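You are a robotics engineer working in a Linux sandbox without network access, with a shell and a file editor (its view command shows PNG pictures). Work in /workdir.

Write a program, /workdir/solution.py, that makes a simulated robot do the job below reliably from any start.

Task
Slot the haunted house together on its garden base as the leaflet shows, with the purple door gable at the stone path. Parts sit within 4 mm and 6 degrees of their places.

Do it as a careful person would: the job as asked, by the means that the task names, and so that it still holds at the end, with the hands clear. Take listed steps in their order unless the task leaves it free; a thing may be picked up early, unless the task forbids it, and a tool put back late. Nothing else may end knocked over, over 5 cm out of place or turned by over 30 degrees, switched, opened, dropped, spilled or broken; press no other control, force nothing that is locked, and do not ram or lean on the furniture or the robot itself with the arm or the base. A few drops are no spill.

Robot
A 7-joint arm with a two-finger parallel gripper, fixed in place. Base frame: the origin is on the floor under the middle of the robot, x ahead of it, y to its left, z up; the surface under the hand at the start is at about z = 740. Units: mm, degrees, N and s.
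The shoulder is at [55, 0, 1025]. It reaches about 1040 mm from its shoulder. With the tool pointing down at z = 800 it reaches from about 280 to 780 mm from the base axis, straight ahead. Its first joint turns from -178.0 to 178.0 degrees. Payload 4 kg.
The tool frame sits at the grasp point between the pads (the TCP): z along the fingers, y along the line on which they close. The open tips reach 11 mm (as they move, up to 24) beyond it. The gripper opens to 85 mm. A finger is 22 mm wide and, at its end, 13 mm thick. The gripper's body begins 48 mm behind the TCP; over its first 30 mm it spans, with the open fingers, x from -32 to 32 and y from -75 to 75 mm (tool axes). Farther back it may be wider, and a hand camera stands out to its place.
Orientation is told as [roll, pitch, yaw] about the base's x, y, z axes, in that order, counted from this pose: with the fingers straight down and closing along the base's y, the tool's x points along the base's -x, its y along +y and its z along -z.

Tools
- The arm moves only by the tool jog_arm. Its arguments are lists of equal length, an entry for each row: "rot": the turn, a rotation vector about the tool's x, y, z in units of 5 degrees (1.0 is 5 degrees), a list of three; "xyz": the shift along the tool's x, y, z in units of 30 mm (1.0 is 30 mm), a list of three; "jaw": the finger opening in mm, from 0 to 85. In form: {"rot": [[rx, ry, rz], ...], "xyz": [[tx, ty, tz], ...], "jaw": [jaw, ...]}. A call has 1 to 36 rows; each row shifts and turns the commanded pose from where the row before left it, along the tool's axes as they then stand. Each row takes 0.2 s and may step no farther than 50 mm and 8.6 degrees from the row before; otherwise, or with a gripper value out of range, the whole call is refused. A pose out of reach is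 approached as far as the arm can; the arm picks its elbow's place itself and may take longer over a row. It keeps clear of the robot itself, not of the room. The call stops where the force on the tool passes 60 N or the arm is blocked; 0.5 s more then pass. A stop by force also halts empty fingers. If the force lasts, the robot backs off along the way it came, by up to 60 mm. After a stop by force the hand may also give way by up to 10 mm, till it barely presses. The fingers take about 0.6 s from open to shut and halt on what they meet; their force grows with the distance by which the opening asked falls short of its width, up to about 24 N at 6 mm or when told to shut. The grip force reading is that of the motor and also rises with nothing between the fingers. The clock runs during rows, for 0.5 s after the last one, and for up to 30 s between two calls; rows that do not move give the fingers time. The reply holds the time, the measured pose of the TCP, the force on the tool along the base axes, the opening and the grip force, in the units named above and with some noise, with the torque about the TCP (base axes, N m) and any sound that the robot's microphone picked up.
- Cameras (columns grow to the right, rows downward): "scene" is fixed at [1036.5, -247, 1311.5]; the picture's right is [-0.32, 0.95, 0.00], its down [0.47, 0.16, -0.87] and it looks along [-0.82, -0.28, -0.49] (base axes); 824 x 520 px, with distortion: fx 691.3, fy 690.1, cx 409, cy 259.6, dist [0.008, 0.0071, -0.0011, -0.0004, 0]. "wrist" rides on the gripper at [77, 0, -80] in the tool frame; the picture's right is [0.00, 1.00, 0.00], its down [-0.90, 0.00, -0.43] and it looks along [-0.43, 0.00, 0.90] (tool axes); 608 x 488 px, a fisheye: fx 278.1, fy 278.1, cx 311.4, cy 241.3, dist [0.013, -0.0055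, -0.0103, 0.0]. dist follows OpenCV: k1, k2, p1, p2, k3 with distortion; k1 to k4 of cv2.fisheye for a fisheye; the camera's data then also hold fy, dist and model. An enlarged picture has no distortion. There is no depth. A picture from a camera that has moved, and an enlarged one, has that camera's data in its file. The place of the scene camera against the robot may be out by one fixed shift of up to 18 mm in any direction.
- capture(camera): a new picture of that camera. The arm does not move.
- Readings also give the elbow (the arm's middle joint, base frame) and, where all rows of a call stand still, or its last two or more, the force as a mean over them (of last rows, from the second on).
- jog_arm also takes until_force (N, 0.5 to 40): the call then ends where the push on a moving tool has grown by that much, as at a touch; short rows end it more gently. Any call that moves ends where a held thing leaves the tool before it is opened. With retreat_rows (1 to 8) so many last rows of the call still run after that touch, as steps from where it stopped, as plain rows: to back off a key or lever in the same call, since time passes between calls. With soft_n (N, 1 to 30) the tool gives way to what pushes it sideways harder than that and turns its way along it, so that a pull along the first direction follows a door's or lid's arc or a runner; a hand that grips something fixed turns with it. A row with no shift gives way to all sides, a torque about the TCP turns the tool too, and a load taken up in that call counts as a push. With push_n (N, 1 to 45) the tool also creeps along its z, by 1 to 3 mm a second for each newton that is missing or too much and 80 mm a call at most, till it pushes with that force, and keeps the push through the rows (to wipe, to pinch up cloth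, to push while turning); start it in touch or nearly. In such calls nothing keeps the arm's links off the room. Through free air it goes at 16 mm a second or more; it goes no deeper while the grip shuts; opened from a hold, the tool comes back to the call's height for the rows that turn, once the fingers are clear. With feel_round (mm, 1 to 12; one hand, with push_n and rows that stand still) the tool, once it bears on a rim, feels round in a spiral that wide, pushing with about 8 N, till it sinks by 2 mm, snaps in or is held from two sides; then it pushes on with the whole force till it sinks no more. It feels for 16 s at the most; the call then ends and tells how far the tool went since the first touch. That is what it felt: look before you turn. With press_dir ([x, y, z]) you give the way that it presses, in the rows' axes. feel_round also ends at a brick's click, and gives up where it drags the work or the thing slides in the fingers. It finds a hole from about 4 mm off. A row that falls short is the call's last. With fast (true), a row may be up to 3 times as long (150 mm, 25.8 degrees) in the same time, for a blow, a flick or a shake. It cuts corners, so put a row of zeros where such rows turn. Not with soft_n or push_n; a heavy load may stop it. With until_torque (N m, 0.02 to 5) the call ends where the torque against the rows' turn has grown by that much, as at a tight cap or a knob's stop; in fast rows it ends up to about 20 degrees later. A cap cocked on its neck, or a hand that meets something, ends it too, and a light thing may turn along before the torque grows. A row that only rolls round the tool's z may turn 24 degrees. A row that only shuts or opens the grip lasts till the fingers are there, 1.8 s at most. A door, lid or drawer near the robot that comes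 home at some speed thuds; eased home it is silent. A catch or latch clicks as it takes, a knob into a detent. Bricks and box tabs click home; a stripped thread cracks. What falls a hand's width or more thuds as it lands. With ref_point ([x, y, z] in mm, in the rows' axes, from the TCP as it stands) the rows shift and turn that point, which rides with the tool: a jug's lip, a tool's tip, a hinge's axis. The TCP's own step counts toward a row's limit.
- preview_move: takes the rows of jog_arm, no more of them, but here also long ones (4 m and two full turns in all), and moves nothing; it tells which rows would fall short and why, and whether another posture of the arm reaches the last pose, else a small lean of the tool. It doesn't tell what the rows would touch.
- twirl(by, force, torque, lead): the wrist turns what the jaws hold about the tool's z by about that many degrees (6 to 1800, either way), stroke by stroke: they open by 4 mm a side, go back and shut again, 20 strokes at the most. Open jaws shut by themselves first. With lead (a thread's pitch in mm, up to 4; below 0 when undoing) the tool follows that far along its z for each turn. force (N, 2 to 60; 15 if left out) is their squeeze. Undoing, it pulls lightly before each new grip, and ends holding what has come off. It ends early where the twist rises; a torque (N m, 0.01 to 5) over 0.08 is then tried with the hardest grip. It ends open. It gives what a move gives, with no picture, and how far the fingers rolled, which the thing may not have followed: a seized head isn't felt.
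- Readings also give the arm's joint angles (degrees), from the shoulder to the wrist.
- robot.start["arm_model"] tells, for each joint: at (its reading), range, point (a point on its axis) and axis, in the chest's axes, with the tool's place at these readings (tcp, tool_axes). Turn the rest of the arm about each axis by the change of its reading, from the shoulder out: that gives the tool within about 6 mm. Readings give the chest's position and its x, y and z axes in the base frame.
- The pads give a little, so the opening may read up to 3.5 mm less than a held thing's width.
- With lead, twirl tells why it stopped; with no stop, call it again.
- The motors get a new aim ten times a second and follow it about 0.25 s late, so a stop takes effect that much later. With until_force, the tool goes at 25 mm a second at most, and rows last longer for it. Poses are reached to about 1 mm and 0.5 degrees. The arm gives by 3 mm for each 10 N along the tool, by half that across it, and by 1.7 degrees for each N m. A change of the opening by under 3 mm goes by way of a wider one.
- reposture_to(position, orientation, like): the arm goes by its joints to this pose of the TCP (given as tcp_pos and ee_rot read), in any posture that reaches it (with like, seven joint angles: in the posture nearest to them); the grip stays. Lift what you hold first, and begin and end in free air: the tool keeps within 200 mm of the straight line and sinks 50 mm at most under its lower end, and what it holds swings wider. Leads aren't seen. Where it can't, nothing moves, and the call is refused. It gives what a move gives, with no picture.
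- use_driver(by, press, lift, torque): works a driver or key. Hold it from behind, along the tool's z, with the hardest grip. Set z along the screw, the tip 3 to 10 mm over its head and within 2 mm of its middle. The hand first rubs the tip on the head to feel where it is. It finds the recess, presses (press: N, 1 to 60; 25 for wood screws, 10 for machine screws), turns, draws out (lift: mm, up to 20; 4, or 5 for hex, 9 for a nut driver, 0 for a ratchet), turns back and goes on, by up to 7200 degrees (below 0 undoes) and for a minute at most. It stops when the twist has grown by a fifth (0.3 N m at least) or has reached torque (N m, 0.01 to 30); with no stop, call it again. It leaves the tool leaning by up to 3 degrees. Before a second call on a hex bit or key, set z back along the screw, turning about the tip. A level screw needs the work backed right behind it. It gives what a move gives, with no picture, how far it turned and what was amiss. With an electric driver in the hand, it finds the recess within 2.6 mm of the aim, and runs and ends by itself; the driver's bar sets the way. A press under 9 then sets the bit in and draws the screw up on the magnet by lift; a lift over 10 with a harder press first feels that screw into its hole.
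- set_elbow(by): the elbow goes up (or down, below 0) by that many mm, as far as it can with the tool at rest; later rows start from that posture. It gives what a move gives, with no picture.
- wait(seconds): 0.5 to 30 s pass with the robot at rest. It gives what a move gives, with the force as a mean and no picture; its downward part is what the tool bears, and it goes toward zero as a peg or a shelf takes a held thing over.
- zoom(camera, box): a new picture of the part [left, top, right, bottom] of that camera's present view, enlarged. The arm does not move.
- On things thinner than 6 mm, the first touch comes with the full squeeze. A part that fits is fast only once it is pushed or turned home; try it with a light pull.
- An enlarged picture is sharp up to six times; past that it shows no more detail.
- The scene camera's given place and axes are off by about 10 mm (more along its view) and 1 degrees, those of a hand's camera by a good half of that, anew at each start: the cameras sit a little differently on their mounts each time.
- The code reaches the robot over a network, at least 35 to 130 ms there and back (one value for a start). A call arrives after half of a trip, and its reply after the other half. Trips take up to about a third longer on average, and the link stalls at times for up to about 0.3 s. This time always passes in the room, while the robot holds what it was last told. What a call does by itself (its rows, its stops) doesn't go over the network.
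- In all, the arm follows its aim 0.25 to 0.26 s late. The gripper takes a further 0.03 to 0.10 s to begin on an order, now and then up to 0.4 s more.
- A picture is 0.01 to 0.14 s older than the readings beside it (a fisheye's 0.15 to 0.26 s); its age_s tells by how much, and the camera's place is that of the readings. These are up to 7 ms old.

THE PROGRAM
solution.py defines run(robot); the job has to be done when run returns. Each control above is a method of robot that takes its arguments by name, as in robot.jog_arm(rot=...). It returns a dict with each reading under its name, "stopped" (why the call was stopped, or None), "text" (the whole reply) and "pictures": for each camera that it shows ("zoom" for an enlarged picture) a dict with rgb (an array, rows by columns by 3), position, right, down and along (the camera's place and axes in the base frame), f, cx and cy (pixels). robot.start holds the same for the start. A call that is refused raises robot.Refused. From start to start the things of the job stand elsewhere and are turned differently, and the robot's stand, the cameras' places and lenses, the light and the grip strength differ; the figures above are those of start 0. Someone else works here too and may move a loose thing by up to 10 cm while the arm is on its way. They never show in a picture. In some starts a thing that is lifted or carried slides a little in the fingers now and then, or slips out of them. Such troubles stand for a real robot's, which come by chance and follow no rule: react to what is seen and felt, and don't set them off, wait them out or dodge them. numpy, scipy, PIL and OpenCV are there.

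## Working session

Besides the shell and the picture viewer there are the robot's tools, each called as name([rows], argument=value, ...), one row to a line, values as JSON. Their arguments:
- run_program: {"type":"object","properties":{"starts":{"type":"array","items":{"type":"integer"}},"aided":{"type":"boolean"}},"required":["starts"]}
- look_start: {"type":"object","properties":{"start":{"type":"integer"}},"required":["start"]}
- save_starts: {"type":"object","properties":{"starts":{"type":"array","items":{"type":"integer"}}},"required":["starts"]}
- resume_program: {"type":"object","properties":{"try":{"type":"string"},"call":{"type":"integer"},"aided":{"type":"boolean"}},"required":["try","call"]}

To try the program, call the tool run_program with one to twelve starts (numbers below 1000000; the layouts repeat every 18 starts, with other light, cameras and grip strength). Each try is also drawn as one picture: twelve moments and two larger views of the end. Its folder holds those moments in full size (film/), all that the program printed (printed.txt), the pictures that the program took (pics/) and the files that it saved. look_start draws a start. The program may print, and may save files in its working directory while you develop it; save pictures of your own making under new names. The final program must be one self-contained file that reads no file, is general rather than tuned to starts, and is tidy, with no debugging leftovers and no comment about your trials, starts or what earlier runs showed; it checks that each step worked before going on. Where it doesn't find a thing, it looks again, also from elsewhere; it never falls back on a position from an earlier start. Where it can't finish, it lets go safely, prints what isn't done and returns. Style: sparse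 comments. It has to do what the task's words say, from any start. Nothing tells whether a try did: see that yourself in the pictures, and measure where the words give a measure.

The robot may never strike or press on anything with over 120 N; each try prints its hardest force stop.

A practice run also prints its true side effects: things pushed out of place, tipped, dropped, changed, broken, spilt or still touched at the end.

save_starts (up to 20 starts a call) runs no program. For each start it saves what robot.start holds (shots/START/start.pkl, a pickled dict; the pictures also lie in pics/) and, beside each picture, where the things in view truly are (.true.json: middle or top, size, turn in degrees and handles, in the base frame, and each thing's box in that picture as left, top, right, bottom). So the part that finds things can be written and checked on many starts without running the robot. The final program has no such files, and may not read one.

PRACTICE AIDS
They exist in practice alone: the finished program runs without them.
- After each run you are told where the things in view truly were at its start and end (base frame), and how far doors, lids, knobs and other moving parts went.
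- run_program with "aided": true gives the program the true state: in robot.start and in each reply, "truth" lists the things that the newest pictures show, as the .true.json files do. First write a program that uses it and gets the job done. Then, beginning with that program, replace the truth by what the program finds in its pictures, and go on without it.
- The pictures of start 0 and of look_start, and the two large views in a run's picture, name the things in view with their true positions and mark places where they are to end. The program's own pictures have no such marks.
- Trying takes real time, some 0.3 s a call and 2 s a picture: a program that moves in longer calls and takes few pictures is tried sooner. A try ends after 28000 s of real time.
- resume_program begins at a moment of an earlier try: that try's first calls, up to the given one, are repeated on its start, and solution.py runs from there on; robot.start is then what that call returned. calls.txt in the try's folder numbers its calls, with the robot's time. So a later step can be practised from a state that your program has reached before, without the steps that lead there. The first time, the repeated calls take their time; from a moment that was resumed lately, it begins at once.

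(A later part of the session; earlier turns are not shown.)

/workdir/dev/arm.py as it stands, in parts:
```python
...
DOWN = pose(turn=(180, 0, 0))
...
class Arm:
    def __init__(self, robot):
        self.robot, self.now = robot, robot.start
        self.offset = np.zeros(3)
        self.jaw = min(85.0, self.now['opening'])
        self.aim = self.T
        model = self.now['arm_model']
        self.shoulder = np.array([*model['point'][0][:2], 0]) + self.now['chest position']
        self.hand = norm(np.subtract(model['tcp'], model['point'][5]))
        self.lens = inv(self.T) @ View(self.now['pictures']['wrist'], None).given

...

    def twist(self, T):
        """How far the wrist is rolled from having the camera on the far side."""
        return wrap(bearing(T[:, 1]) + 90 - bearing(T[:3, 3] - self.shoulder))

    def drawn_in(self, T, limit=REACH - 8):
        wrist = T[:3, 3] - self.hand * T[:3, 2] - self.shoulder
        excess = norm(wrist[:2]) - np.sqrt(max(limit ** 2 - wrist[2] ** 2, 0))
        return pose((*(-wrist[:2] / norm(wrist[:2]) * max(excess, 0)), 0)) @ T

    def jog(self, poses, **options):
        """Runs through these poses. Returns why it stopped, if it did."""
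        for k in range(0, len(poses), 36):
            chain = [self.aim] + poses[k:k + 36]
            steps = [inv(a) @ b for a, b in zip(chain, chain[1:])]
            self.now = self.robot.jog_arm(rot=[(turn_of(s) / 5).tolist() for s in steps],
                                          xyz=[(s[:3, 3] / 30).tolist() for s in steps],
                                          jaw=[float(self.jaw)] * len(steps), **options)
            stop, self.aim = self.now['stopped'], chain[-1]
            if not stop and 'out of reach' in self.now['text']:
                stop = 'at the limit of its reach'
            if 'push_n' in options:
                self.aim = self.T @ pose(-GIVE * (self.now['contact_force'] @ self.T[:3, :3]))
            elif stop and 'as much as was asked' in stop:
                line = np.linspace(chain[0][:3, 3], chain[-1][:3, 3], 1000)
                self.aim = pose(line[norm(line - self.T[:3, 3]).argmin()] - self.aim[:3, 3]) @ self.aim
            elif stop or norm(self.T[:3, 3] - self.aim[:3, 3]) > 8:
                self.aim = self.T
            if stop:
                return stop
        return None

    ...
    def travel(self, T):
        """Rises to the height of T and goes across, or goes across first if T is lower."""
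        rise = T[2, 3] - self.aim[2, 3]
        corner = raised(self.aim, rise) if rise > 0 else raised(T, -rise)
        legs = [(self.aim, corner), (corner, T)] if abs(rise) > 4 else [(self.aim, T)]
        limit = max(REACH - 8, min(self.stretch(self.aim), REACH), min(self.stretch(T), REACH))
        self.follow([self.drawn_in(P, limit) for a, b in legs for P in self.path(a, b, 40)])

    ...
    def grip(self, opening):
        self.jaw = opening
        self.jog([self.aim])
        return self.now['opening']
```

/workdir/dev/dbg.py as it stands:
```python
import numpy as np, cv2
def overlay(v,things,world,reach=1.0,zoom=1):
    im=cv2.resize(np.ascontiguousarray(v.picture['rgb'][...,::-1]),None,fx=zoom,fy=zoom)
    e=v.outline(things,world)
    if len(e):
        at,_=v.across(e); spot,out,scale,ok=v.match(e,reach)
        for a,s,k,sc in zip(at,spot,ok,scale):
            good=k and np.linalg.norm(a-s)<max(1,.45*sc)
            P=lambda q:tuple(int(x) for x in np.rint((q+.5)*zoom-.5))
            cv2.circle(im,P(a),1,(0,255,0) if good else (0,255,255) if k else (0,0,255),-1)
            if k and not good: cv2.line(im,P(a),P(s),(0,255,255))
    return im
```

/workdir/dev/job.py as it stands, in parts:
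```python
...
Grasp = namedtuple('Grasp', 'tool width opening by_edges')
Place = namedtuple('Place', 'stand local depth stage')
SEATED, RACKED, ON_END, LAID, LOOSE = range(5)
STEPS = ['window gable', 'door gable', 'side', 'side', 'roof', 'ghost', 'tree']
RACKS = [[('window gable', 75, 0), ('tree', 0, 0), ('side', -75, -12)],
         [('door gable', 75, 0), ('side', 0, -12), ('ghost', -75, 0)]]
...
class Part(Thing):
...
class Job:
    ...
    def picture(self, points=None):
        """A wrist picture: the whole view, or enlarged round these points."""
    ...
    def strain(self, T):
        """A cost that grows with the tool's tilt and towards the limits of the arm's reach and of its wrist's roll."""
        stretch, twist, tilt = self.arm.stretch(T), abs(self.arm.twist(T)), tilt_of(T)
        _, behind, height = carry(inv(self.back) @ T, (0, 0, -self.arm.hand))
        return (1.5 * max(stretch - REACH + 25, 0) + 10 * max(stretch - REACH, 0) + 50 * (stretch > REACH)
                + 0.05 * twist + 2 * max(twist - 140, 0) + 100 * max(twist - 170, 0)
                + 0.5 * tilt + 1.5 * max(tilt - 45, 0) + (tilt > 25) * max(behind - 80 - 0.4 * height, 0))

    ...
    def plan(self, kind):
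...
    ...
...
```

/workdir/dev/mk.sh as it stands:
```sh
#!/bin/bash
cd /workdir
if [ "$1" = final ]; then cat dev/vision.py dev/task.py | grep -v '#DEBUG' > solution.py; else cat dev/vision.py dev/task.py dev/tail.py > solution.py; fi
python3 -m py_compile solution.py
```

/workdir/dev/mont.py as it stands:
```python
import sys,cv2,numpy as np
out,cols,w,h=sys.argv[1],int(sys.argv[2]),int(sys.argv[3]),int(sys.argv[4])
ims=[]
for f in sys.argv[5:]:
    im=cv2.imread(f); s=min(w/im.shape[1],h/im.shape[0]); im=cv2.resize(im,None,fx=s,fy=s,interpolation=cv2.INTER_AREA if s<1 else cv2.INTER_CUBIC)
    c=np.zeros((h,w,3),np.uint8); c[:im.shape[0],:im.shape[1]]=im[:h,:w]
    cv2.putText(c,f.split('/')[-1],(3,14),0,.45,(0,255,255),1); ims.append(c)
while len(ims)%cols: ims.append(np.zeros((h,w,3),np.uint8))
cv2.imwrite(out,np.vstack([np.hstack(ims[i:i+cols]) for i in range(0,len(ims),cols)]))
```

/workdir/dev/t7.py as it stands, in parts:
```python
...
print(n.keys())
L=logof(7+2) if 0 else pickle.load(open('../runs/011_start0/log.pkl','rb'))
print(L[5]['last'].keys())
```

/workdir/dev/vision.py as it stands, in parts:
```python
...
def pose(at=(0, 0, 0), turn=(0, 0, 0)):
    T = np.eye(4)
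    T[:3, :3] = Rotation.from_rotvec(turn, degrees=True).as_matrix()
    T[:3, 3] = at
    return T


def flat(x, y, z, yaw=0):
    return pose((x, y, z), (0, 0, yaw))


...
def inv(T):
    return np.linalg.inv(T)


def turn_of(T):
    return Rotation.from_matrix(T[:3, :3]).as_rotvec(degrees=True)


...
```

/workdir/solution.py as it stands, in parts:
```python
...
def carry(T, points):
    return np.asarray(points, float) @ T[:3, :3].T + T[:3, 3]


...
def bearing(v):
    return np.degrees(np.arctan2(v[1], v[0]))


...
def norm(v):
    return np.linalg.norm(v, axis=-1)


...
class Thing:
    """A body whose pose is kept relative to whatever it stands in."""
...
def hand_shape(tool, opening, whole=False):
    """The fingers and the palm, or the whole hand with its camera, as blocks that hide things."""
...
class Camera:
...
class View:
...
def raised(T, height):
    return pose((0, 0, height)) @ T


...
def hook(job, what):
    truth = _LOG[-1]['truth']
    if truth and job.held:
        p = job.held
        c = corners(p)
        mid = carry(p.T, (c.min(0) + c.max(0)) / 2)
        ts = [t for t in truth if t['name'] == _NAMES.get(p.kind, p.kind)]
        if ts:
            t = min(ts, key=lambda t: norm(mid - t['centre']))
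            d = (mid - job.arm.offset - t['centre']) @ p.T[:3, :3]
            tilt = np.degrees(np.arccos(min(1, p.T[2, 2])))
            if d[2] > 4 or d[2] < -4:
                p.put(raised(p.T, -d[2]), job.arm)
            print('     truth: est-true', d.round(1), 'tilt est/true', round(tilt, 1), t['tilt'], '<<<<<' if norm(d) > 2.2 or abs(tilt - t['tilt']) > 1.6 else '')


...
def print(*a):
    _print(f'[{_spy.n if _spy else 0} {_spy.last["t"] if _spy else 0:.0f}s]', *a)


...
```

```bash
            return places
        places.append(part.home)
        if part.kind == 'side':
            places += [Place(part.home.stand, part.home.local @ pose((0, 0, 51), (0, turn, 0)) @ pose((0, 0, -35)),
                             SLOT_DEPTH, ON_END) for turn in (90, -90)]
        if part.fallen:
            places += [p._replace(local=pose(p.local[:3, 3] * (0, 1, 0)) @ flat(0, 0, 0, 180) @ pose(p.local[:3, 3] * (0, -1, 0)) @ p.local)
                       if p.stage == ON_END else p._replace(local=p.local @ flat(0, 0, 0, 180))
                       for p in places if part.kind != 'side' or p.stage != SEATED]
        if stage > LAID:
            lying = pose(turn=(90 * np.sign(part.T[2, 1]), 0, 0)) @ pose(-part.middle)
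            places += [Place(stand, flat(x, y, 2, yaw) @ lying, 0, LAID) for stand in self.world
                       for x, y in LAYING_SPOTS.get(stand.kind, []) for yaw in range(0, 360, 30)]
        return [place for place in places if place.stage < stage]

    def moves(self, part, T, stage):
        """The grasps and places by which a part at T can be brought on, the easiest first."""
        takes = [(self.strain(lifted(T @ g.tool, 20)), g) for g in grasps(part.kind, part.fallen) if tilt_of(T @ g.tool) < 61]
        if stage >= LAID:
            takes = [(cost, g) for cost, g in takes
                     if self.arm.stretch(T @ g.tool) < REACH and self.room_for(T @ g.tool, g.opening, part)]
        options = []
        for place in self.places(part, stage):
            for cost, grasp in takes:
                give = place.stand.T @ place.local @ grasp.tool
                if tilt_of(give) < 61 and (grasp.by_edges or place.stage != LAID):
                    cost += self.strain(raised(give, place.depth + 12)) + 40 * place.stage
                    if part.kind == 'roof':
                        cost += 2 * tilt_of(give) + 25 * abs(grasp.tool[0, 1])
                    options.append((cost, grasp, place, give))
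        dead_ends = []
        for cost, grasp, place, give in sorted(options, key=lambda o: o[0]):
            there = place.stand.T @ place.local
            if any(place is p for p in dead_ends):
                continue
            if place.stage == LAID and not self.room_to_lie(part, there):
                dead_ends.append(place)
            elif self.room_for(give, grasp.opening, part) and self.room_for(T @ grasp.tool, grasp.opening, part):
                if place.stage <= RACKED or next(self.moves(part, there, place.stage), (np.inf,))[0] < 200:
                    yield cost, grasp, place
                else:
                    dead_ends.append(place)

    def room_to_lie(self, part, T):
        points = carry(T, np.vstack([part.prisms[0].edges[:, :3], patches(part.kind)[:, :3]]))
        return all(self.free(points + (0, 0, height), part) for height in (5, 25, 50, 80))

    def plan(self, kind):
        """The part of this kind to handle next, how to hold it and where to put it."""
        waiting = [p for p in self.parts if p.kind == kind and p.stage != SEATED]
        options = []
        for part in [p for p in waiting if p.stage == max(q.stage for q in waiting)]:
            for _, (cost, grasp, place) in zip(range(12), self.moves(part, part.T, part.stage)):
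                take, give = part.T @ grasp.tool, place.stand.T @ place.local @ grasp.tool
                if not part.fallen or self.arm.can_pass([self.over(take), self.arm.drawn_in(take, REACH), self.over(take),
                                                         self.over(give), self.arm.drawn_in(give, REACH)]):
                    options.append((cost, part, grasp, place))
                    print(f'plan {kind} cost {cost:.0f} stage {part.stage}>{place.stage} on {place.stand.kind} edges {grasp.by_edges} {grasp.width}', 'tilt', round(tilt_of(take)), round(tilt_of(give)), 'cam', round(take[2, 0], 1), 'stretch', round(self.arm.stretch(take)), round(self.arm.stretch(give)), 'twist', round(self.arm.twist(take)), round(self.arm.twist(give)))  #DEBUG
                    break
        if not options:
            raise Trouble(f'there is no room for the hand at the {kind}')
        return min(options, key=lambda o: o[0])[1:]

    def over(self, T, limit=REACH - 8):
        """T, or the pose above it at which the hand and its load clear everything on the way there."""
        top = max([self.table + THICK + 122] + [carry(t.T, t.corners)[:, 2].max() for t in self.world if t is not self.held])
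        points = np.array([(x, 0, z) for x, z in ((-11, 30), (11, 30), (95, -70))], float)
        if self.held:
            points = np.vstack([points, carry(self.held.local, self.held.corners)])
        hang = max(-(points @ P[2, :3]).min() for P in self.arm.path(self.arm.aim, T, 200, eased=False))
        return self.arm.drawn_in(raised(T, max(0, top + hang + 14 - T[2, 3])), limit)

    # -- handling

    def approach(self, stand, local, rise):
        """Comes down to rise above a tool pose that is given on a stand. False if the stand has been moved."""
        arm = self.arm
        arm.travel(self.over(lifted(stand.T @ local, rise)))
        if not self.relocate(stand):
            return False
        goal = arm.drawn_in(lifted(stand.T @ local, rise), REACH)
        if arm.aim[2, 3] - goal[2, 3] < 8:
            return True
        if arm.creep(goal, 5):
            arm.move(raised(arm.aim, 15), 8)
        return self.relocate(stand)

    def draw_near(self, stand, T):
        """If the tool pose T on a stand is out of reach, slides the stand closer under the fingertips."""
        arm = self.arm
        if arm.stretch(T) <= REACH or stand.kind not in FREE_SPOTS:
            return False
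        shift = arm.drawn_in(T, REACH - 6)[:3, 3] - T[:3, 3]
        spots = [flat(x, y, 0, yaw) @ DOWN @ pose(turn=(0, lean, 0)) @ pose((0, 0, -tip_of(0)))
                 for yaw in (0, 90, 180, 270) for lean in (-24, -12, 0, 12, 24) for x, y in FREE_SPOTS[stand.kind]]
        spots.sort(key=lambda s: self.strain(raised(stand.T @ s, 30)) + 0.3 * norm(s[:2, 3]))
        spot = next((s for s in spots if self.room_for(stand.T @ s, 20, stand)), None)
        if spot is None or arm.stretch(stand.T @ spot) > REACH:
            raise Trouble(f'the {stand.kind} is out of reach')
        print('slide', stand.kind, shift.round(1), vector_of(spot @ inv(DOWN)).round())  #DEBUG
        arm.jaw = 0
        if self.approach(stand, spot, 70):
            if arm.creep(raised(stand.T @ spot, -5), 3, 4) and arm.T[2, 3] < (stand.T @ spot)[2, 3] + 6:
                goal = pose(shift * (1 + 3 / norm(shift))) @ arm.aim
                arm.jog([arm.aim] * 4 + arm.path(arm.aim, goal, max(2, norm(shift) / 30), eased=False), push_n=6)
                stand.local = pose(shift) @ stand.local
            arm.move(raised(arm.aim, 15), 8)
            arm.travel(self.over(arm.aim))
            self.relocate(stand)
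        return True

    def headroom(self, part, T):
        """How far the tool has to rise from T for the fingertips to be well clear of a part."""
        return carry(inv(upward(T)) @ part.T, part.corners)[:, 2].max() + 36

    def reach_for(self, kind):
        """Plans a move and brings the open hand over the part."""
        for _ in range(10):
            part, grasp, place = self.plan(kind)
            stand, take = part.parent or part, part.T @ grasp.tool
            if (self.draw_near(place.stand, raised(place.stand.T @ place.local @ grasp.tool, place.depth + 12))
                    or self.draw_near(stand, raised(take, 20))):
                continue
            self.arm.jaw = grasp.opening
            if self.approach(stand, inv(stand.T) @ take, self.headroom(part, take)):
                return part, grasp, place
        raise Trouble(f'the {kind} could not be approached')

    def pick(self, part, grasp):
        arm, goal = self.arm, part.T @ grasp.tool
        above = lifted(goal, 7 * grasp.by_edges)
        blocked = arm.creep(above, 6)
        if not blocked:
            arm.settle(above, within=0.8, tries=5)
            if grasp.by_edges and arm.creep(lifted(arm.aim, -9), 2, 1):
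                blocked = arm.T[2, 3] > goal[2, 3] + 3.5
        print('  at grip', blocked, vector_of(inv(upward(goal)) @ upward(arm.T)).round(2), arm.now['contact_force'])  #DEBUG
        if blocked or abs(arm.grip(0) - grasp.width) > 0.15 * grasp.width + 1.5:
            self.lose(part)
            raise Trouble(f'the grip missed the {part.kind}')
        print('  grip', arm.now['opening'], arm.now['gripper_force'], arm.now['contact_force'])  #DEBUG
        self.held, self.grasp = part, grasp
        self.origin = Place(part.parent, part.local, SLOT_DEPTH, part.stage)
        part.put(part.T, arm)
        self.square_in_pads()
        self.measure_hold(moved=False)
        self.first_hold = part.local
        arm.creep(lifted(arm.aim, 17), 8, 4)
        self.measure_hold()
        if norm(carry(part.local @ inv(self.first_hold), (0, 0, 0))) > 8:
            raise Trouble(f'the {part.kind} slid in the fingers')

    def square_in_pads(self):
        """Puts the held part in the nearest pose that the flat pads allow."""
        hold = self.held.local
        k = np.argmax(abs(hold[1, :3]))
        square = np.cross(hold[:3, k] * np.sign(hold[1, k]), (0, 1, 0))
        centre = carry(hold, self.grasp.tool[:3, 3])
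        self.held.local = pose(centre * (1, 0, 1), np.degrees(square)) @ pose(-centre) @ hold

    def measure_hold(self, moved=True):
        """Measures where the part is in the fingers, allowing for a slide or a swing since it was gripped."""
        arm, part = self.arm, self.held
        if abs(arm.now['opening'] - self.grasp.width) > 0.15 * self.grasp.width + 1.5:
            raise Trouble(f'the {part.kind} slipped')
        before = part.T
        seen = carry(before, part.corners[(carry(part.local, part.corners)[:, 0] > 5) | self.grasp.by_edges])
        view, holds = self.picture(np.vstack([seen, seen - (0, 0, 15)])), [part.local]
        if self.grasp.by_edges:
            hinge, slack, reaches = arm.T @ pose((0, 0, tip_of(self.grasp.width))), [2, 0.5, 2, 3, 5, 3], [4, 2, 1, 0.7]
            if moved:
                holds += [inv(arm.T) @ hinge @ pose(turn=(0, swing, 0)) @ inv(hinge) @ arm.T @ self.first_hold
                          for swing in range(-48, 49, 8)]
        else:
            hinge, reaches = upward(arm.T), [1.8, 1, 0.6, 0.5]
            slack = [3] * 6 if part.kind == 'roof' else [0.7, 0.3, 1.5 if moved else 0.3, 0.3, 0.7, 0.3]
            if moved:
                holds += [inv(arm.T) @ lifted(arm.T, -slide) @ self.first_hold for slide in range(0, 34, 3)]
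        fits = []
        for part.local in holds:
            share = fit([view], part, self.world, slack, reaches, hinge)
            fits.append((share - 0.004 * norm(carry(part.T, part.middle) - carry(before, part.middle)), part.local))
        share, part.local = max(fits, key=lambda f: f[0])
        print(f'  hold {share:.2f}', np.round([f[0] for f in fits], 2), vector_of(inv(hinge) @ part.T @ inv(before) @ hinge).round(2))  #DEBUG
        hook(self, part)  #DEBUG

    def insert(self, place):
        """Lowers the held part into a place until it is both felt and seen to be at the bottom."""
        arm, part, stand = self.arm, self.held, place.stand
        nudges, near = [0, 0, 0.8, -0.8, 1.5, -1.5, 0, 0], False
        for _ in range(14):
            near = self.relocate(stand) if near else self.approach(stand, place.local @ inv(part.local), place.depth + 12)
            if not near:
                continue
            self.measure_hold()
            goal = stand.T @ place.local @ pose((0, nudges.pop(0), 0)) @ inv(part.local)
            entry = raised(goal, place.depth + 3)
            if arm.stretch(entry) > REACH + 4:
                raise Trouble(f'the place of the {part.kind} is out of reach')
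            if not arm.creep(entry, 4) and place.depth:
                arm.settle(entry, carry(part.local, foot_of(part, place)))
            print('  entry', shortfall(part, place).round(2), turn_of(inv(stand.T @ place.local) @ part.T).round(2))  #DEBUG
            bottom = raised(arm.aim, goal[2, 3] - arm.T[2, 3])
            touched = place.depth > 30 and arm.creep(raised(bottom, 12), 4, 3) or arm.creep(raised(bottom, -7), 4, 1.5)
            print('  down', touched, shortfall(part, place).round(2), arm.now['contact_force'])  #DEBUG
            if touched:
                near = self.relocate(stand)
                self.measure_hold()
                miss = shortfall(part, place)
                print('  seated', near, miss.round(2))  #DEBUG
                if near and (norm(miss[:2]) < 3 or not place.depth) and abs(miss[2]) < 4.5:
                    return
            arm.move(raised(arm.aim, place.depth + 10 - shortfall(part, place)[2]), 8)
            if not nudges:
                break
        raise Trouble(f'the {part.kind} would not go in')

    def release(self):
        arm, part = self.arm, self.held
        part.put(part.T, None)
        self.held = None
        arm.grip(min(self.grasp.opening, arm.now['opening'] + 20))
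        if self.grasp.by_edges:
            arm.move(arm.aim @ pose((0, 0, -30)), 8)
        arm.move(arm.drawn_in(lifted(arm.aim, max(self.headroom(part, arm.aim) + 4, 10)), REACH), 15)

    def leave_in(self, place):
        """Lets go of the part and checks that it stays."""
        arm, part = self.arm, self.held
        self.release()
        part.parent, part.local, part.stage = place.stand, place.local, place.stage
        if place.stage != LAID:
            across = part.T[:3, 1] * np.sign(part.T[:3, 1] @ (arm.shoulder - part.T[:3, 3]))
            upright = flat(*part.hinge[:3, 3], bearing(arm.aim[:, 1]) + 90) @ DOWN
            arm.travel(self.over(pose(60 * across) @ (upright if tilt_of(arm.aim) > 33 else arm.aim)))
            self.relocate(place.stand)
            share = fit([self.close_up(part)], part, self.world, [1, 1, 1, 1.5, 1.5, 1], [3, 1.5, 1, 1])
            print(f'  check {share:.2f}', vector_of(inv(place.local) @ part.local).round(2))  #DEBUG
            if share > 0.45 and part.sits_in(place):
                part.local = place.local
                return
        self.lose(part)

    def lose(self, part):
        part.put(part.T, None)
        self.world.remove(part)
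        self.lost, self.held, part.stage = part, None, LOOSE

    def empty_hand(self):
        """Puts a part that is still held back where it came from, and takes the open hand up."""
        arm, part = self.arm, self.held
        if part and self.origin.stand and arm.now['opening'] > 2:
            try:
                if norm(shortfall(part, self.origin)) > 4:
                    self.insert(self.origin)
                return self.leave_in(self.origin)
            except Trouble as trouble:
                print(f'Setting the {part.kind} down:', trouble)
        if self.held and arm.now['opening'] > 2:
            back = (self.origin.stand.T if self.origin.stand else np.eye(4)) @ self.origin.local @ inv(self.first_hold)
            arm.travel(self.over(back))
            arm.creep(arm.drawn_in(raised(back, -3), REACH), 4, 3)
            self.release()
            self.lose(part)
        elif self.held:
            self.lose(part)
        if arm.jaw == 0:
            arm.grip(min(arm.now['opening'] + 20, 85))
        arm.travel(self.over(arm.aim))

    def undone(self):
        seated = [part.kind for part in self.parts if part.stage == SEATED]
        return [kind for i, kind in enumerate(STEPS) if STEPS[:i + 1].count(kind) > seated.count(kind)]

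    def assemble(self):
        """Takes the steps in their order; a part that goes astray is found and brought back first."""
        for _ in range(40):
            if not self.undone():
                break
            try:
                if self.held or self.lost:
                    self.empty_hand()
                if self.lost:
                    self.locate(self.lost)
                    self.lost = None
                else:
                    part, grasp, place = self.reach_for(self.undone()[0])
                    self.pick(part, grasp)
                    self.insert(place)
                    self.leave_in(place)
            except Trouble as trouble:
                print('Setback:', trouble)
                self.setbacks += 1
                if self.setbacks > 8:
                    break


def run(robot):
    job = Job(robot)
    try:
        job.survey()
        job.assemble()
        job.empty_hand()
        job.overlook(job.base.T[:3, 3], -150, 0, 0, height=260)
    except Trouble as trouble:
        print('Stopped:', trouble)
    print('Not in place: ' + ', '.join(job.undone()) if job.undone() else 'The house is together.')
E
python3 - <<'E'
s=open('/workdir/dev/job.py').read()
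s=s.replace("""FREE_SPOTS = {""","""LAYING_SPOTS = {'base': [(x, y) for x in (-50, 0, 35, 70) for y in (-40, 0, 40)],
                'rack': [(x, y) for x in (-25, 0, 25) for y in (-60, 0, 60)]}
FREE_SPOTS = {""")
s=s.replace("self.world, self.parts, self.table = [], [], 740.0","self.world, self.parts, self.table, self.setbacks = [], [], 740.0, 0")
open('/workdir/dev/job.py','w').write(s)
E
grep -n -i -B2 -A12 'preview' runs/00[4-8]*/printed.txt runs/010*/printed.txt | head -40; grep -l preview runs/*/solution.py
```

```text
(no output)
```

```bash
cd /workdir && cat dev/vision.py dev/arm.py > solution.py && cat >> solution.py <<'E'
def run(robot):
    arm=Arm(robot)
    def pv(poses):
        chain=[arm.aim]+poses
        steps=[inv(a)@b for a,b in zip(chain,chain[1:])]
        try:
            r=robot.preview_move(rot=[(turn_of(s)/5).tolist() for s in steps],xyz=[(s[:3,3]/30).tolist() for s in steps],jaw=[40.]*len(steps))
            print({k:v for k,v in r.items() if k!='pictures'})
        except robot.Refused as e: print('refused',e)
    ray=flat(*arm.shoulder[:2],0,-60)
    A=ray@flat(550,0,950)@DOWN
    pv([A])
    pv([A,ray@flat(850,0,800)@DOWN,A])
    pv([A,ray@flat(500,0,800)@pose(turn=(0,55,0))@DOWN,A])
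    pv([A,ray@flat(550,0,800,90)@pose(turn=(0,55,0))@DOWN,A])
    pv([A,ray@flat(550,0,950,100)@DOWN,ray@flat(550,0,950,200)@DOWN])
E
```

```text
(no output)
```

run_program(starts=[7], aided=true)

```text
start 7: the program ran to its end; ended at 0 s after 5 calls; force stops 0; side effects: none; picture: runs/013_start7/film.png
truly, at the start (base frame, mm): garden base middle [315.0, -518.0, 748.0], turned -5.0 degrees; door gable middle [541.0, -521.0, 811.0], turned 178.0 degrees; window gable middle [124.0, -526.0, 811.0], turned -174.0 degrees; bare tree middle [116.0, -451.0, 796.0], turned -174.0 degrees; ghost middle [546.0, -371.0, 778.0], turned 178.0 degrees; house side middle [543.0, -446.0, 779.0], turned 178.0 degrees; house side middle [107.0, -377.0, 779.0], turned -174.0 degrees; house roof middle [343.0, -332.0, 789.0], turned -154.0 degrees; slotted block middle [116.0, -451.0, 748.0], turned -174.0 degrees; leaflet middle [334.0, -748.0, 873.0], turned 175.0 degrees; slotted block middle [543.0, -446.0, 748.0], turned 178.0 degrees
truly, at the end (base frame, mm): garden base middle [315.0, -518.0, 748.0], turned -5.0 degrees; door gable middle [541.0, -521.0, 811.0], turned 178.0 degrees; window gable middle [124.0, -526.0, 811.0], turned -174.0 degrees; bare tree middle [116.0, -451.0, 796.0], turned -174.0 degrees; ghost middle [546.0, -371.0, 778.0], turned 178.0 degrees; house side middle [543.0, -446.0, 779.0], turned 178.0 degrees; house side middle [107.0, -377.0, 779.0], turned -174.0 degrees; house roof middle [343.0, -332.0, 789.0], turned -154.0 degrees; slotted block middle [116.0, -451.0, 748.0], turned -174.0 degrees; leaflet middle [334.0, -748.0, 873.0], turned 175.0 degrees; slotted block middle [543.0, -446.0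, 748.0], turned 178.0 degrees
 'centre': [543.0, -446.0, 779.0], 'size': [102.0, 4.0, 70.0], 'yaw': 178.0, 'tilt': 0, 'foot_top_z': [744.0, 814.0]}, {'name': 'house side', 'centre': [107.0, -377.0, 779.0], 'size': [102.0, 4.0, 70.0], 'yaw': -174.0, 'tilt': 0, 'foot_top_z': [744.0, 814.0]}, {'name': 'house roof', 'centre': [343.0, -332.0, 789.0], 'size': [126.0, 104.0, 97.0], 'yaw': -154.0, 'tilt': 0, 'foot_top_z': [740.0, 837.0]}, {'name': 'slotted block', 'centre': [116.0, -451.0, 748.0], 'size': [122.0, 190.0, 16.0], 'yaw': -174.0, 'tilt': 0, 'foot_top_z': [740.0, 756.0]}, {'name': 'leaflet', 'centre': [334.0, -748.0, 873.0], 'size': [420.0, 193.0, 265.0], 'yaw': 175.0, 'tilt': 0, 'foot_top_z': [740.0, 1005.0]}, {'name': 'slotted block', 'centre': [543.0, -446.0, 748.0], 'size': [122.0, 190.0, 16.0], 'yaw': 178.0, 'tilt': 0, 'foot_top_z': [740.0, 756.0]}]}
{'stopped': None, 'text': 'every row is in reach', 'every row is in reach': '', 'truth': [{'name': 'garden base', 'centre': [315.0, -518.0, 748.0], 'size': [200.0, 150.0, 16.0], 'yaw': -5.0, 'tilt': 0, 'foot_top_z': [740.0, 756.0]}, {'name': 'door gable', 'centre': [541.0, -521.0, 811.0], 'size': [110.0, 4.0, 134.0], 'yaw': 178.0, 'tilt': 0, 'foot_top_z': [744.0, 878.0]}, {'name': 'window gable', 'centre': [124.0, -526.0, 811.0], 'size': [110.0, 4.0, 134.0], 'yaw': -174.0, 'tilt': 0, 'foot_top_z': [744.0, 878.0]}, {'name': 'bare tree', 'centre': [116.0, -451.0, 796.0], 'size': [52.0, 4.0, 104.0], 'yaw': -174.0, 'tilt': 0, 'foot_top_z': [744.0, 848.0]}, {'name': 'ghost', 'centre': [546.0, -371.0, 778.0], 'size': [46.0, 4.0, 67.0], 'yaw': 178.0, 'tilt': 0, 'foot_top_z': [744.0, 811.0]}, {'name': 'house side', 'centre': [543.0, -446.0, 779.0], 'size': [102.0, 4.0, 70.0], 'yaw': 178.0, 'tilt': 0, 'foot_top_z': [744.0, 814.0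]}, {'name': 'house side', 'centre': [107.0, -377.0, 779.0], 'size': [102.0, 4.0, 70.0], 'yaw': -174.0, 'tilt': 0, 'foot_top_z': [744.0, 814.0]}, {'name': 'house roof', 'centre': [343.0, -332.0, 789.0], 'size': [126.0, 104.0, 97.0], 'yaw': -154.0, 'tilt': 0, 'foot_top_z': [740.0, 837.0]}, {'name': 'slotted block', 'centre': [116.0, -451.0, 748.0], 'size': [122.0, 190.0, 16.0], 'yaw': -174.0, 'tilt': 0, 'foot_top_z': [740.0, 756.0]}, {'name': 'leaflet', 'centre': [334.0, -748.0, 873.0], 'size': [420.0, 193.0, 265.0], 'yaw': 175.0, 'tilt': 0, 'foot_top_z': [740.0, 1005.0]}, {'name': 'slotted block', 'centre': [543.0, -446.0, 748.0], 'size': [122.0, 190.0, 16.0], 'yaw': 178.0, 'tilt': 0, 'foot_top_z': [740.0, 756.0]}]}
```

```bash
cd /workdir && sed "s/'truth': .*//" runs/013_start7/printed.txt
```

```text
{'stopped': None, 'text': 'every row is in reach', 'every row is in reach': '', 
{'stopped': None, 'text': 'would fall short: row 2, 3 (row 2: joint 4 at its end (1 is at the shoulder); short by 141.0 mm and 0.0 degrees; another posture of the arm reaches the last pose)', 'would fall short': 'row 2, 3 (row 2: joint 4 at its end (1 is at the shoulder); short by 141.0 mm and 0.0 degrees; another posture of the arm reaches the last pose)', 
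{'stopped': None, 'text': 'would fall short: row 2, 3 (row 2: joint 6 at its end (1 is at the shoulder); short by 44.0 mm and 16.0 degrees; another posture of the arm reaches the last pose)', 'would fall short': 'row 2, 3 (row 2: joint 6 at its end (1 is at the shoulder); short by 44.0 mm and 16.0 degrees; another posture of the arm reaches the last pose)', 
{'stopped': None, 'text': 'every row is in reach', 'every row is in reach': '', 
{'stopped': None, 'text': 'every row is in reach', 'every row is in reach': '', 
```

```bash
cd /workdir && python3 - <<'E'
s=open('dev/arm.py').read()
def rep(a,b):
    global s
    assert s.count(a)==1,(a,s.count(a)); s=s.replace(a,b)
rep('''    def twist(self, T):''','''    def bend(self, T):
        """The angle between the forearm and the tool, with the elbow up."""
        wrist = T[:3, 3] - self.hand * T[:3, 2] - self.shoulder
        upper, fore, span = *self.links, norm(wrist)
        slope = np.arcsin(wrist[2] / span) - np.arccos(np.clip((span ** 2 + fore ** 2 - upper ** 2) / (2 * span * fore), -1, 1))
        return np.degrees(np.arccos(np.r_[np.cos(slope) * wrist[:2] / norm(wrist[:2]), np.sin(slope)] @ T[:3, 2]))

    def twist(self, T):''')
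rep('''        self.lens = inv''','''        self.links = norm(np.diff(model['point'][1::2], axis=0))
        self.lens = inv''')
rep('''    def jog(self, poses, **options):''','''    def rows(self, poses):
        steps = [inv(a) @ b for a, b in zip([self.aim] + poses, poses)]
        return dict(rot=[(turn_of(s) / 5).tolist() for s in steps], xyz=[(s[:3, 3] / 30).tolist() for s in steps],
                    jaw=[float(self.jaw)] * len(steps))

    def can_pass(self, poses):
        legs = [self.path(a, b, 200, eased=False) for a, b in zip([self.aim] + poses, poses)]
        try:
            reply = self.robot.preview_move(**self.rows([T for leg in legs for T in leg[::-1][::len(leg) // 6 + 1][::-1]]))
        except self.robot.Refused:
            return False
        print('    preview', reply['text'][:150])  #DEBUG
        return 'fall short' not in reply['text']

    def jog(self, poses, **options):''')
rep('''            steps = [inv(a) @ b for a, b in zip(chain, chain[1:])]
            self.now = self.robot.jog_arm(rot=[(turn_of(s) / 5).tolist() for s in steps],
                                          xyz=[(s[:3, 3] / 30).tolist() for s in steps],
                                          jaw=[float(self.jaw)] * len(steps), **options)
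''','''            self.now = self.robot.jog_arm(**self.rows(chain[1:]), **options)
''')
open('dev/arm.py','w').write(s)
s=open('dev/job.py').read()
rep('''                + 0.5 * tilt + 1.5''','''                + 10 * max(self.arm.bend(T) - 110, 0) + 0.5 * tilt + 1.5''')
open('dev/job.py','w').write(s)
E
cat > dev/tail.py <<'E'


# ======== debugging only
import base64, pickle, time, traceback, zlib
np.set_printoptions(suppress=True, linewidth=200)
_LOG, _TXT, _JOB = [], [], []
_OPT = dict(OPTIONS)


def _pack(j):
    index = lambda t: 'arm' if t is j.arm else things.index(t) if t is not None else None
    things = j.world + [p for p in j.parts if p not in j.world]
    place = lambda p: p and (index(p.stand), p.local, p.depth, p.stage)
    return dict(mount=j.wrist.mount, cast=j.wrist.cast, T=j.arm.T, opening=j.arm.now['opening'],
                arm={k: v for k, v in j.arm.__dict__.items() if k not in ('robot', 'now')},
                whole={k: v for k, v in j.whole.picture.items() if k != 'rgb'}, shape=j.whole.rgb.shape,
                things=[(t.kind, t.local, index(t.parent), t in j.world, (place(t.home), t.stage, t.fallen) if isinstance(t, Part) else None) for t in things],
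                table=j.table, back=j.back, lost=index(j.lost), held=index(j.held), grasp=j.grasp and tuple(j.grasp), origin=place(j.origin), first_hold=j.first_hold)


def _unpack(s, robot):
    j = Job.__new__(Job)
    j.robot, j.wrist, j.arm = robot, Camera(), Arm.__new__(Arm)
    j.arm.__dict__.update(s['arm'], robot=robot, now=robot.start)
    j.wrist.mount, j.wrist.cast = s['mount'], s['cast']
    j.whole = View(dict(s['whole'], rgb=np.zeros(s['shape'])), j.wrist)
    things = [Part(k, l) if extra else Thing(k, l) for k, l, _, _, extra in s['things']]
    get = lambda i: j.arm if i == 'arm' else things[i] if i is not None else None
    place = lambda p: p and Place(get(p[0]), *p[1:])
    for t, (_, _, parent, _, extra) in zip(things, s['things']):
        t.parent = get(parent)
        if extra:
            t.home, t.stage, t.fallen = place(extra[0]), *extra[1:]
    j.world, j.parts = [t for t, r in zip(things, s['things']) if r[3]], [t for t in things if isinstance(t, Part)]
    j.base, j.table, j.back, j.lost, j.held, j.setbacks = things[0], s['table'], s['back'], get(s['lost']), get(s['held']), 0
    j.grasp, j.origin, j.first_hold = s['grasp'] and Grasp(*s['grasp']), place(s['origin']), s['first_hold']
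    for k, v in _OPT.get('attrs', {}).items():
        setattr(j, k, v)
    return j


class _Spy:
    def __init__(self, robot):
        self._r, self.start, self.Refused, self.n, self.last = robot, robot.start, robot.Refused, _OPT.get('n', 0), robot.start

    def __getattr__(self, name):
        def call(**kw):
            state = pickle.dumps(_pack(_JOB[-1]))
            r = getattr(self._r, name)(**kw)
            self.n += 1
            if 'tcp_pos' in r:
                self.last = r
            if r.get('stopped') and 'as much as was asked' not in r['stopped']:
                print('    !!', r['stopped'])
            for line in r['text'].split('\n'):
                if any(w in line for w in ('sound', 'heard', 'micro', 'thud', 'click')):
                    print('    !!', self.n, line[:250])
            _LOG.append(dict(state=state, n=self.n, name=name, kw=kw, last={k: v for k, v in self.last.items() if k not in ('pictures', 'text', 'truth')}, text=r['text'],
                             truth=r.get('truth'), pic={c: {k: v for k, v in p.items() if k != 'rgb'} for c, p in r.get('pictures', {}).items()}))
            return r
        return call


_NAMES = {'tree': 'bare tree', 'side': 'house side', 'roof': 'house roof'}


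def hook(job, p):
    truth = _LOG[-1]['truth'] if _LOG else None
    mid = carry(p.T, p.middle)
    ts = [t for t in truth or [] if t['name'] == _NAMES.get(p.kind, p.kind)]
    if ts:
        t = min(ts, key=lambda t: norm(mid - t['centre']))
        d = (mid - job.arm.offset - t['centre']) @ p.T[:3, :3]
        tilt = np.degrees(np.arccos(min(1, p.T[2, 2])))
        print('     truth: est-true', d.round(1), 'tilt est/true', round(tilt, 1), t['tilt'], '<<<<<' if norm(d) > 2.2 or abs(tilt - t['tilt']) > 1.6 else '')


_print = print
_spy = None


def print(*a):
    line = f'[{_spy.n if _spy else 0} {_spy.last.get("t", 0) if _spy else 0:.0f}s] ' + ' '.join(str(x) for x in a)
    _TXT.append(line)
    if _OPT.get('loud') or str(a[0]).startswith(('Setback', 'Setting', 'Stopped', 'Not in', 'The house', 'DROP')):
        _print(line)


def _sabotage(job):
    """Practice drops: lets go of a part at a chosen point."""
    drops = _OPT.get('drops')
    if not drops:
        return
    key = tuple(np.round(job.base.T[:2, 3]))
    rng = np.random.default_rng(int(abs(job.wrist.mount[0, 3]) * 1e4) + _OPT.get('seed', 0))
    kinds = [drops[rng.integers(len(drops))]] if _OPT.get('one') else list(drops)
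    for kind in _OPT.get('skip', []):
        STEPS.remove(kind)
    if _OPT.get('one') == 'only':
        STEPS[:] = {'window gable': STEPS[:1], 'door gable': STEPS[:2], 'side': STEPS[:4], 'roof': STEPS[:5]}.get(kinds[0], kinds)
    insert = job.insert

    def dropping(place):
        part, arm = job.held, job.arm
        if part.kind in kinds and place.stage == SEATED:
            kinds.remove(part.kind)
            a, b = arm.aim, place.stand.T @ place.local @ inv(part.local)
            legs = [(a, job.over(a)), (job.over(a), job.over(b)), (job.over(b), raised(b, place.depth + 12))]
            leg, t = _OPT.get('leg', rng.integers(3)), _OPT.get('t', rng.uniform(0.1, 0.9))
            for p, q in legs[:leg]:
                arm.travel(q)
            path = arm.path(*legs[leg], 10, eased=False)
            arm.travel(arm.drawn_in(path[int(t * len(path))] @ pose(turn=rng.normal(0, 2.5, 3))))
            print('DROP', part.kind, leg, round(t, 2), carry(part.T, (0, 0, 0)).round())
            arm.jaw = 12 + job.grasp.width
            arm.jog([arm.aim] * 5)
            arm.grip(0)
        return insert(place)
    job.insert = dropping


_init, _survey = Job.__init__, Job.survey


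def _new_init(self, robot):
    _JOB.append(self)
    if 'state' in _OPT:
        self.__dict__.update(_unpack(pickle.loads(zlib.decompress(base64.b64decode(_OPT['state']))), robot).__dict__)
        self.arm.aim = self.arm.T
    else:
        _init(self, robot)


def _new_survey(self):
    if 'state' not in _OPT:
        _survey(self)
    if 'steps' in _OPT:
        STEPS[:] = _OPT['steps']
    _sabotage(self)


Job.__init__, Job.survey = _new_init, _new_survey
_run = run


def run(robot):
    global _spy
    _spy = _Spy(robot)
    t = time.time()
    try:
        _run(_spy)
    except Exception:
        print('Stopped', traceback.format_exc())
    finally:
        pickle.dump(_LOG, open('log.pkl', 'wb'))
        open('dbg.txt', 'w').write('\n'.join(_TXT) + '\n')
        _print('real', round(time.time() - t), 'cpu', round(time.process_time()))
E
cat > dev/mk.py <<'E'
#!/usr/bin/env python3
"""mk.py final | mk.py "dict(...)" [run call]"""
import sys,glob,pickle,zlib,base64,py_compile
src='\n\n'.join(open(f'/workdir/dev/{f}.py').read().strip()+'\n' for f in ('vision','arm','job'))
a=sys.argv[1:]
if a and a[0]=='final': src=''.join(l for l in src.splitlines(True) if '#DEBUG' not in l)
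else:
    opt=eval(a[0]) if a else {}
    if len(a)>1:
        d=a[1] if '/' in a[1] else glob.glob(f'/workdir/runs/{a[1]}*')[0]; L={e['n']:e for e in pickle.load(open(d+'/log.pkl','rb'))}
        n=int(a[2]); opt.update(n=n,state=base64.b64encode(zlib.compress(L[n+1]['state'])).decode())
    src+=open('/workdir/dev/tail.py').read().replace('OPTIONS',repr(opt))
open('/workdir/solution.py','w').write(src); py_compile.compile('/workdir/solution.py',doraise=True)
E
chmod +x dev/mk.py; rm dev/mk.sh; mv dev/off.py dev/off_v2.py
cat > dev/off.py <<'E'
import sys, json, pickle, glob, types, os
import numpy as np
src=''.join(open(f'/workdir/dev/{f}.py').read()+'\n' for f in ('vision','arm','job'))+open('/workdir/dev/tail.py').read().replace('OPTIONS','dict(loud=1)')
exec(src)
from dbg import overlay
print=_print
def rundir(run): return run if '/' in str(run) else glob.glob(f'/workdir/runs/{run}*')[0]
def logof(run):
    d=rundir(run); L=pickle.load(open(d+'/log.pkl','rb'))
    files=sorted(f for f in glob.glob(d+'/pics/*.png') if not f.split('/')[-1].startswith('000'))
    pics=[e for e in L if e['pic']]
    assert len(files)>=len(pics),(len(files),len(pics))
    for e,f in zip(pics,files[len(files)-len(pics):]): e['file']=f
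    return {e['n']:e for e in L}
def jobof(e):
    j=_unpack(pickle.loads(e['state']),types.SimpleNamespace(start=e['last'])); j.arm.can_pass=lambda p:True
    return j
def viewof(e,j=None):
    j=j or jobof(e); st=pickle.loads(e['state'])
    pic=dict(list(e['pic'].values())[0]); pic['rgb']=cv2.imread(e['file'])[...,::-1].copy()
    return View(pic,j.wrist,hand_shape(st['T'],st['opening']))
E
cat > dev/show.py <<'E'
"""show.py run n n ... [run n ...]: pictures with the model as believed just after each"""
import sys; sys.path.insert(0,'/workdir/dev')
from off import *
ims=[]
for a in sys.argv[1:]:
    if not a.isdigit(): L=logof(a); continue
    n=int(a); v=viewof(L[n]); j=jobof(L[n+1] if n+1 in L else L[n]); j.arm.now=L[n]['last']
    im=overlay(v,j.world,j.world,1.5)
    f=f'/tmp/o{len(ims)}_{n}.png'; cv2.imwrite(f,im); ims.append(f)
os.system(f'python3 /workdir/dev/mont.py /workdir/dev/m.png {min(3,len(ims))} 608 608 '+' '.join(ims))
E
cat > dev/t6.py <<'E'
import sys,time; sys.path.insert(0,'/workdir/dev')
from off import *
def truth(s):
    out=[]
    for f in glob.glob(f'/workdir/shots/{s}/pics/*.true.json'):
        for t in json.load(open(f))['things']:
            if not any(o['name']==t['name'] and o['centre']==t['centre'] for o in out): out.append(t)
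    return out
def make(s):
    st=pickle.load(open(f'/workdir/shots/{s}/start.pkl','rb'))
    job=Job(types.SimpleNamespace(start=st)); job.arm.can_pass=lambda p:True
    tr=truth(s); by=lambda n:[t for t in tr if t['name']==n]
    b=by('garden base')[0]
    job.base=Thing('base',flat(*b['centre'][:2],756,b['yaw'])); job.world.append(job.base); racks=[]
    for load,names in zip(RACKS,[('window gable','bare tree'),('door gable','ghost')]):
        T=None
        for n,k in zip(names,(load[0],[l for l in load if l[0] in('tree','ghost')][0])):
            if by(n): t=by(n)[0]; T=flat(*t['centre'][:2],756,t['yaw'])@flat(0,-k[1],0)
        if T is None: return None
        rack=Thing('rack',T); racks.append(rack); job.world+=[rack]+[Part(kind,flat(0,y,z),rack) for kind,y,z in load]
    r=by('house roof')[0]
    job.world.append(Part('roof',flat(*r['centre'][:2],740,r['yaw'])))
    job.parts=[t for t in job.world if isinstance(t,Part)]
    job.back=flat(*b['centre'][:2],740,bearing(racks[0].T[:3,3]-racks[1].T[:3,3]))
    if carry(inv(job.back),job.arm.shoulder)[1]>0: job.back=job.back@flat(0,0,0,180)
    return job
if __name__=='__main__':
  for s in map(int,sys.argv[1:]):
    job=make(s)
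    if not job: continue
    print('start',s)
    for kind in STEPS:
        t=time.time(); part,g,place=job.plan(kind); part.parent,part.local,part.stage=place.stand,place.local,place.stage
E
python3 dev/t6.py 0 2 6 8 15 16 | cut -c1-140
```

```text
start 0
plan window gable cost 7 stage 1>0 on base edges False 4 tilt 0 0 cam 0.0 stretch 647 631 twist 76 57
plan door gable cost 61 stage 1>0 on base edges False 4 tilt 32 32 cam 0.5 stretch 717 482 twist 75 53
plan side cost 5 stage 1>0 on base edges False 4 tilt 0 0 cam 0.0 stretch 498 572 twist 72 -31
plan side cost 5 stage 1>0 on base edges False 4 tilt 0 0 cam 0.0 stretch 672 572 twist 73 -31
plan side cost 6 stage 1>0 on base edges False 4 tilt 0 0 cam 0.0 stretch 672 619 twist 73 -38
plan roof cost 5 stage 1>0 on base edges False 20 tilt 0 0 cam 0.0 stretch 446 615 twist 48 55
plan ghost cost 11 stage 1>0 on base edges False 4 tilt 0 0 cam 0.0 stretch 600 489 twist -109 -121
plan tree cost 11 stage 1>0 on base edges False 4 tilt 0 0 cam 0.0 stretch 570 556 twist -106 -116
start 2
plan window gable cost 8 stage 1>0 on base edges False 4 tilt 0 0 cam 0.0 stretch 675 565 twist -86 76
plan door gable cost 7 stage 1>0 on base edges False 4 tilt 0 0 cam 0.0 stretch 677 637 twist 37 -103
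plan side cost 5 stage 1>0 on base edges False 4 tilt 0 0 cam 0.0 stretch 521 587 twist -85 -9
plan side cost 2 stage 1>0 on base edges False 4 tilt 0 0 cam 0.0 stretch 628 587 twist 31 -9
plan side cost 5 stage 1>0 on base edges False 4 tilt 0 0 cam 0.0 stretch 521 607 twist -85 -17
plan roof cost 4 stage 1>0 on base edges False 20 tilt 0 0 cam 0.0 stretch 408 616 twist 3 76
plan ghost cost 15 stage 1>0 on base edges False 4 tilt 8 8 cam 0.1 stretch 553 695 twist 25 -110
plan tree cost 8 stage 1>0 on base edges False 4 tilt 0 0 cam 0.0 stretch 596 613 twist -86 67
start 6
plan window gable cost 78 stage 1>0 on base edges False 4 tilt 4 4 cam 0.1 stretch 721 724 twist 99 81
plan door gable cost 28 stage 1>0 on base edges False 4 tilt 20 20 cam 0.3 stretch 702 640 twist 66 80
plan side cost 4 stage 1>0 on base edges False 4 tilt 0 0 cam 0.0 stretch 565 679 twist -79 -6
plan side cost 4 stage 1>0 on base edges False 4 tilt 0 0 cam 0.0 stretch 667 679 twist 64 -6
plan side cost 17 stage 1>0 on base edges False 4 tilt 0 0 cam 0.0 stretch 565 694 twist -79 -13
plan roof cost 12 stage 1>0 on base edges False 20 tilt 0 0 cam 0.0 stretch 493 703 twist -33 80
plan ghost cost 11 stage 1>0 on base edges False 4 tilt 0 0 cam 0.0 stretch 599 607 twist -119 -93
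plan tree cost 9 stage 1>0 on base edges False 4 tilt 0 0 cam 0.0 stretch 639 687 twist -80 -92
start 8
plan window gable cost 23 stage 1>0 on base edges False 4 tilt 16 16 cam 0.3 stretch 616 700 twist 84 58
plan door gable cost 18 stage 1>0 on base edges False 4 tilt 12 12 cam 0.2 stretch 701 645 twist 49 54
plan side cost 6 stage 1>0 on base edges False 4 tilt 0 0 cam 0.0 stretch 467 685 twist 83 -31
plan side cost 4 stage 1>0 on base edges False 4 tilt 0 0 cam 0.0 stretch 682 685 twist 45 -31
plan side cost 325 stage 1>0 on base edges False 4 tilt 0 0 cam 0.0 stretch 467 731 twist 83 -37
plan roof cost 32 stage 1>0 on base edges False 20 tilt 8 8 cam 0.1 stretch 473 701 twist 48 56
plan ghost cost 13 stage 1>0 on base edges False 4 tilt 8 8 cam 0.1 stretch 598 581 twist 40 59
plan tree cost 11 stage 1>0 on base edges False 4 tilt 0 0 cam 0.0 stretch 541 669 twist -96 -117
start 15
plan window gable cost 375 stage 1>0 on base edges False 4 tilt 28 28 cam 0.5 stretch 653 748 twist 89 83
plan door gable cost 518 stage 1>0 on base edges False 4 tilt 32 32 cam 0.5 stretch 761 674 twist 73 82
plan side cost 102 stage 1>0 on base edges False 4 tilt 0 0 cam 0.0 stretch 491 711 twist 89 -4
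plan side cost 131 stage 1>0 on base edges False 4 tilt 0 0 cam 0.0 stretch 722 711 twist 71 -4
plan side cost 249 stage 1>0 on base edges False 4 tilt 0 0 cam 0.0 stretch 722 722 twist 71 -11
plan roof cost 51 stage 1>0 on base edges False 20 tilt 8 8 cam 0.1 stretch 465 691 twist -41 -7
plan ghost cost 10 stage 1>0 on base edges False 4 tilt 0 0 cam 0.0 stretch 651 641 twist -111 -90
plan tree cost 39 stage 1>0 on base edges False 4 tilt 0 0 cam 0.0 stretch 567 721 twist -91 -89
start 16
plan window gable cost 496 stage 1>0 on base edges False 4 tilt 28 28 cam 0.5 stretch 711 758 twist 91 81
plan door gable cost 18 stage 1>0 on base edges False 4 tilt 12 12 cam 0.2 stretch 701 689 twist 36 80
plan side cost 247 stage 1>0 on base edges False 4 tilt 0 0 cam 0.0 stretch 545 724 twist -89 -6
plan side cost 248 stage 1>0 on base edges False 4 tilt 0 0 cam 0.0 stretch 705 724 twist 32 -6
plan side cost 396 stage 1>0 on base edges False 4 tilt 0 0 cam 0.0 stretch 705 737 twist 32 -12
plan roof cost 58 stage 1>0 on base edges False 20 tilt 8 8 cam 0.1 stretch 502 705 twist -10 -9
plan ghost cost 14 stage 1>0 on base edges False 4 tilt 8 8 cam 0.1 stretch 629 652 twist 26 88
plan tree cost 164 stage 1>0 on base edges False 4 tilt 4 4 cam -0.1 stretch 621 732 twist -89 -91
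```

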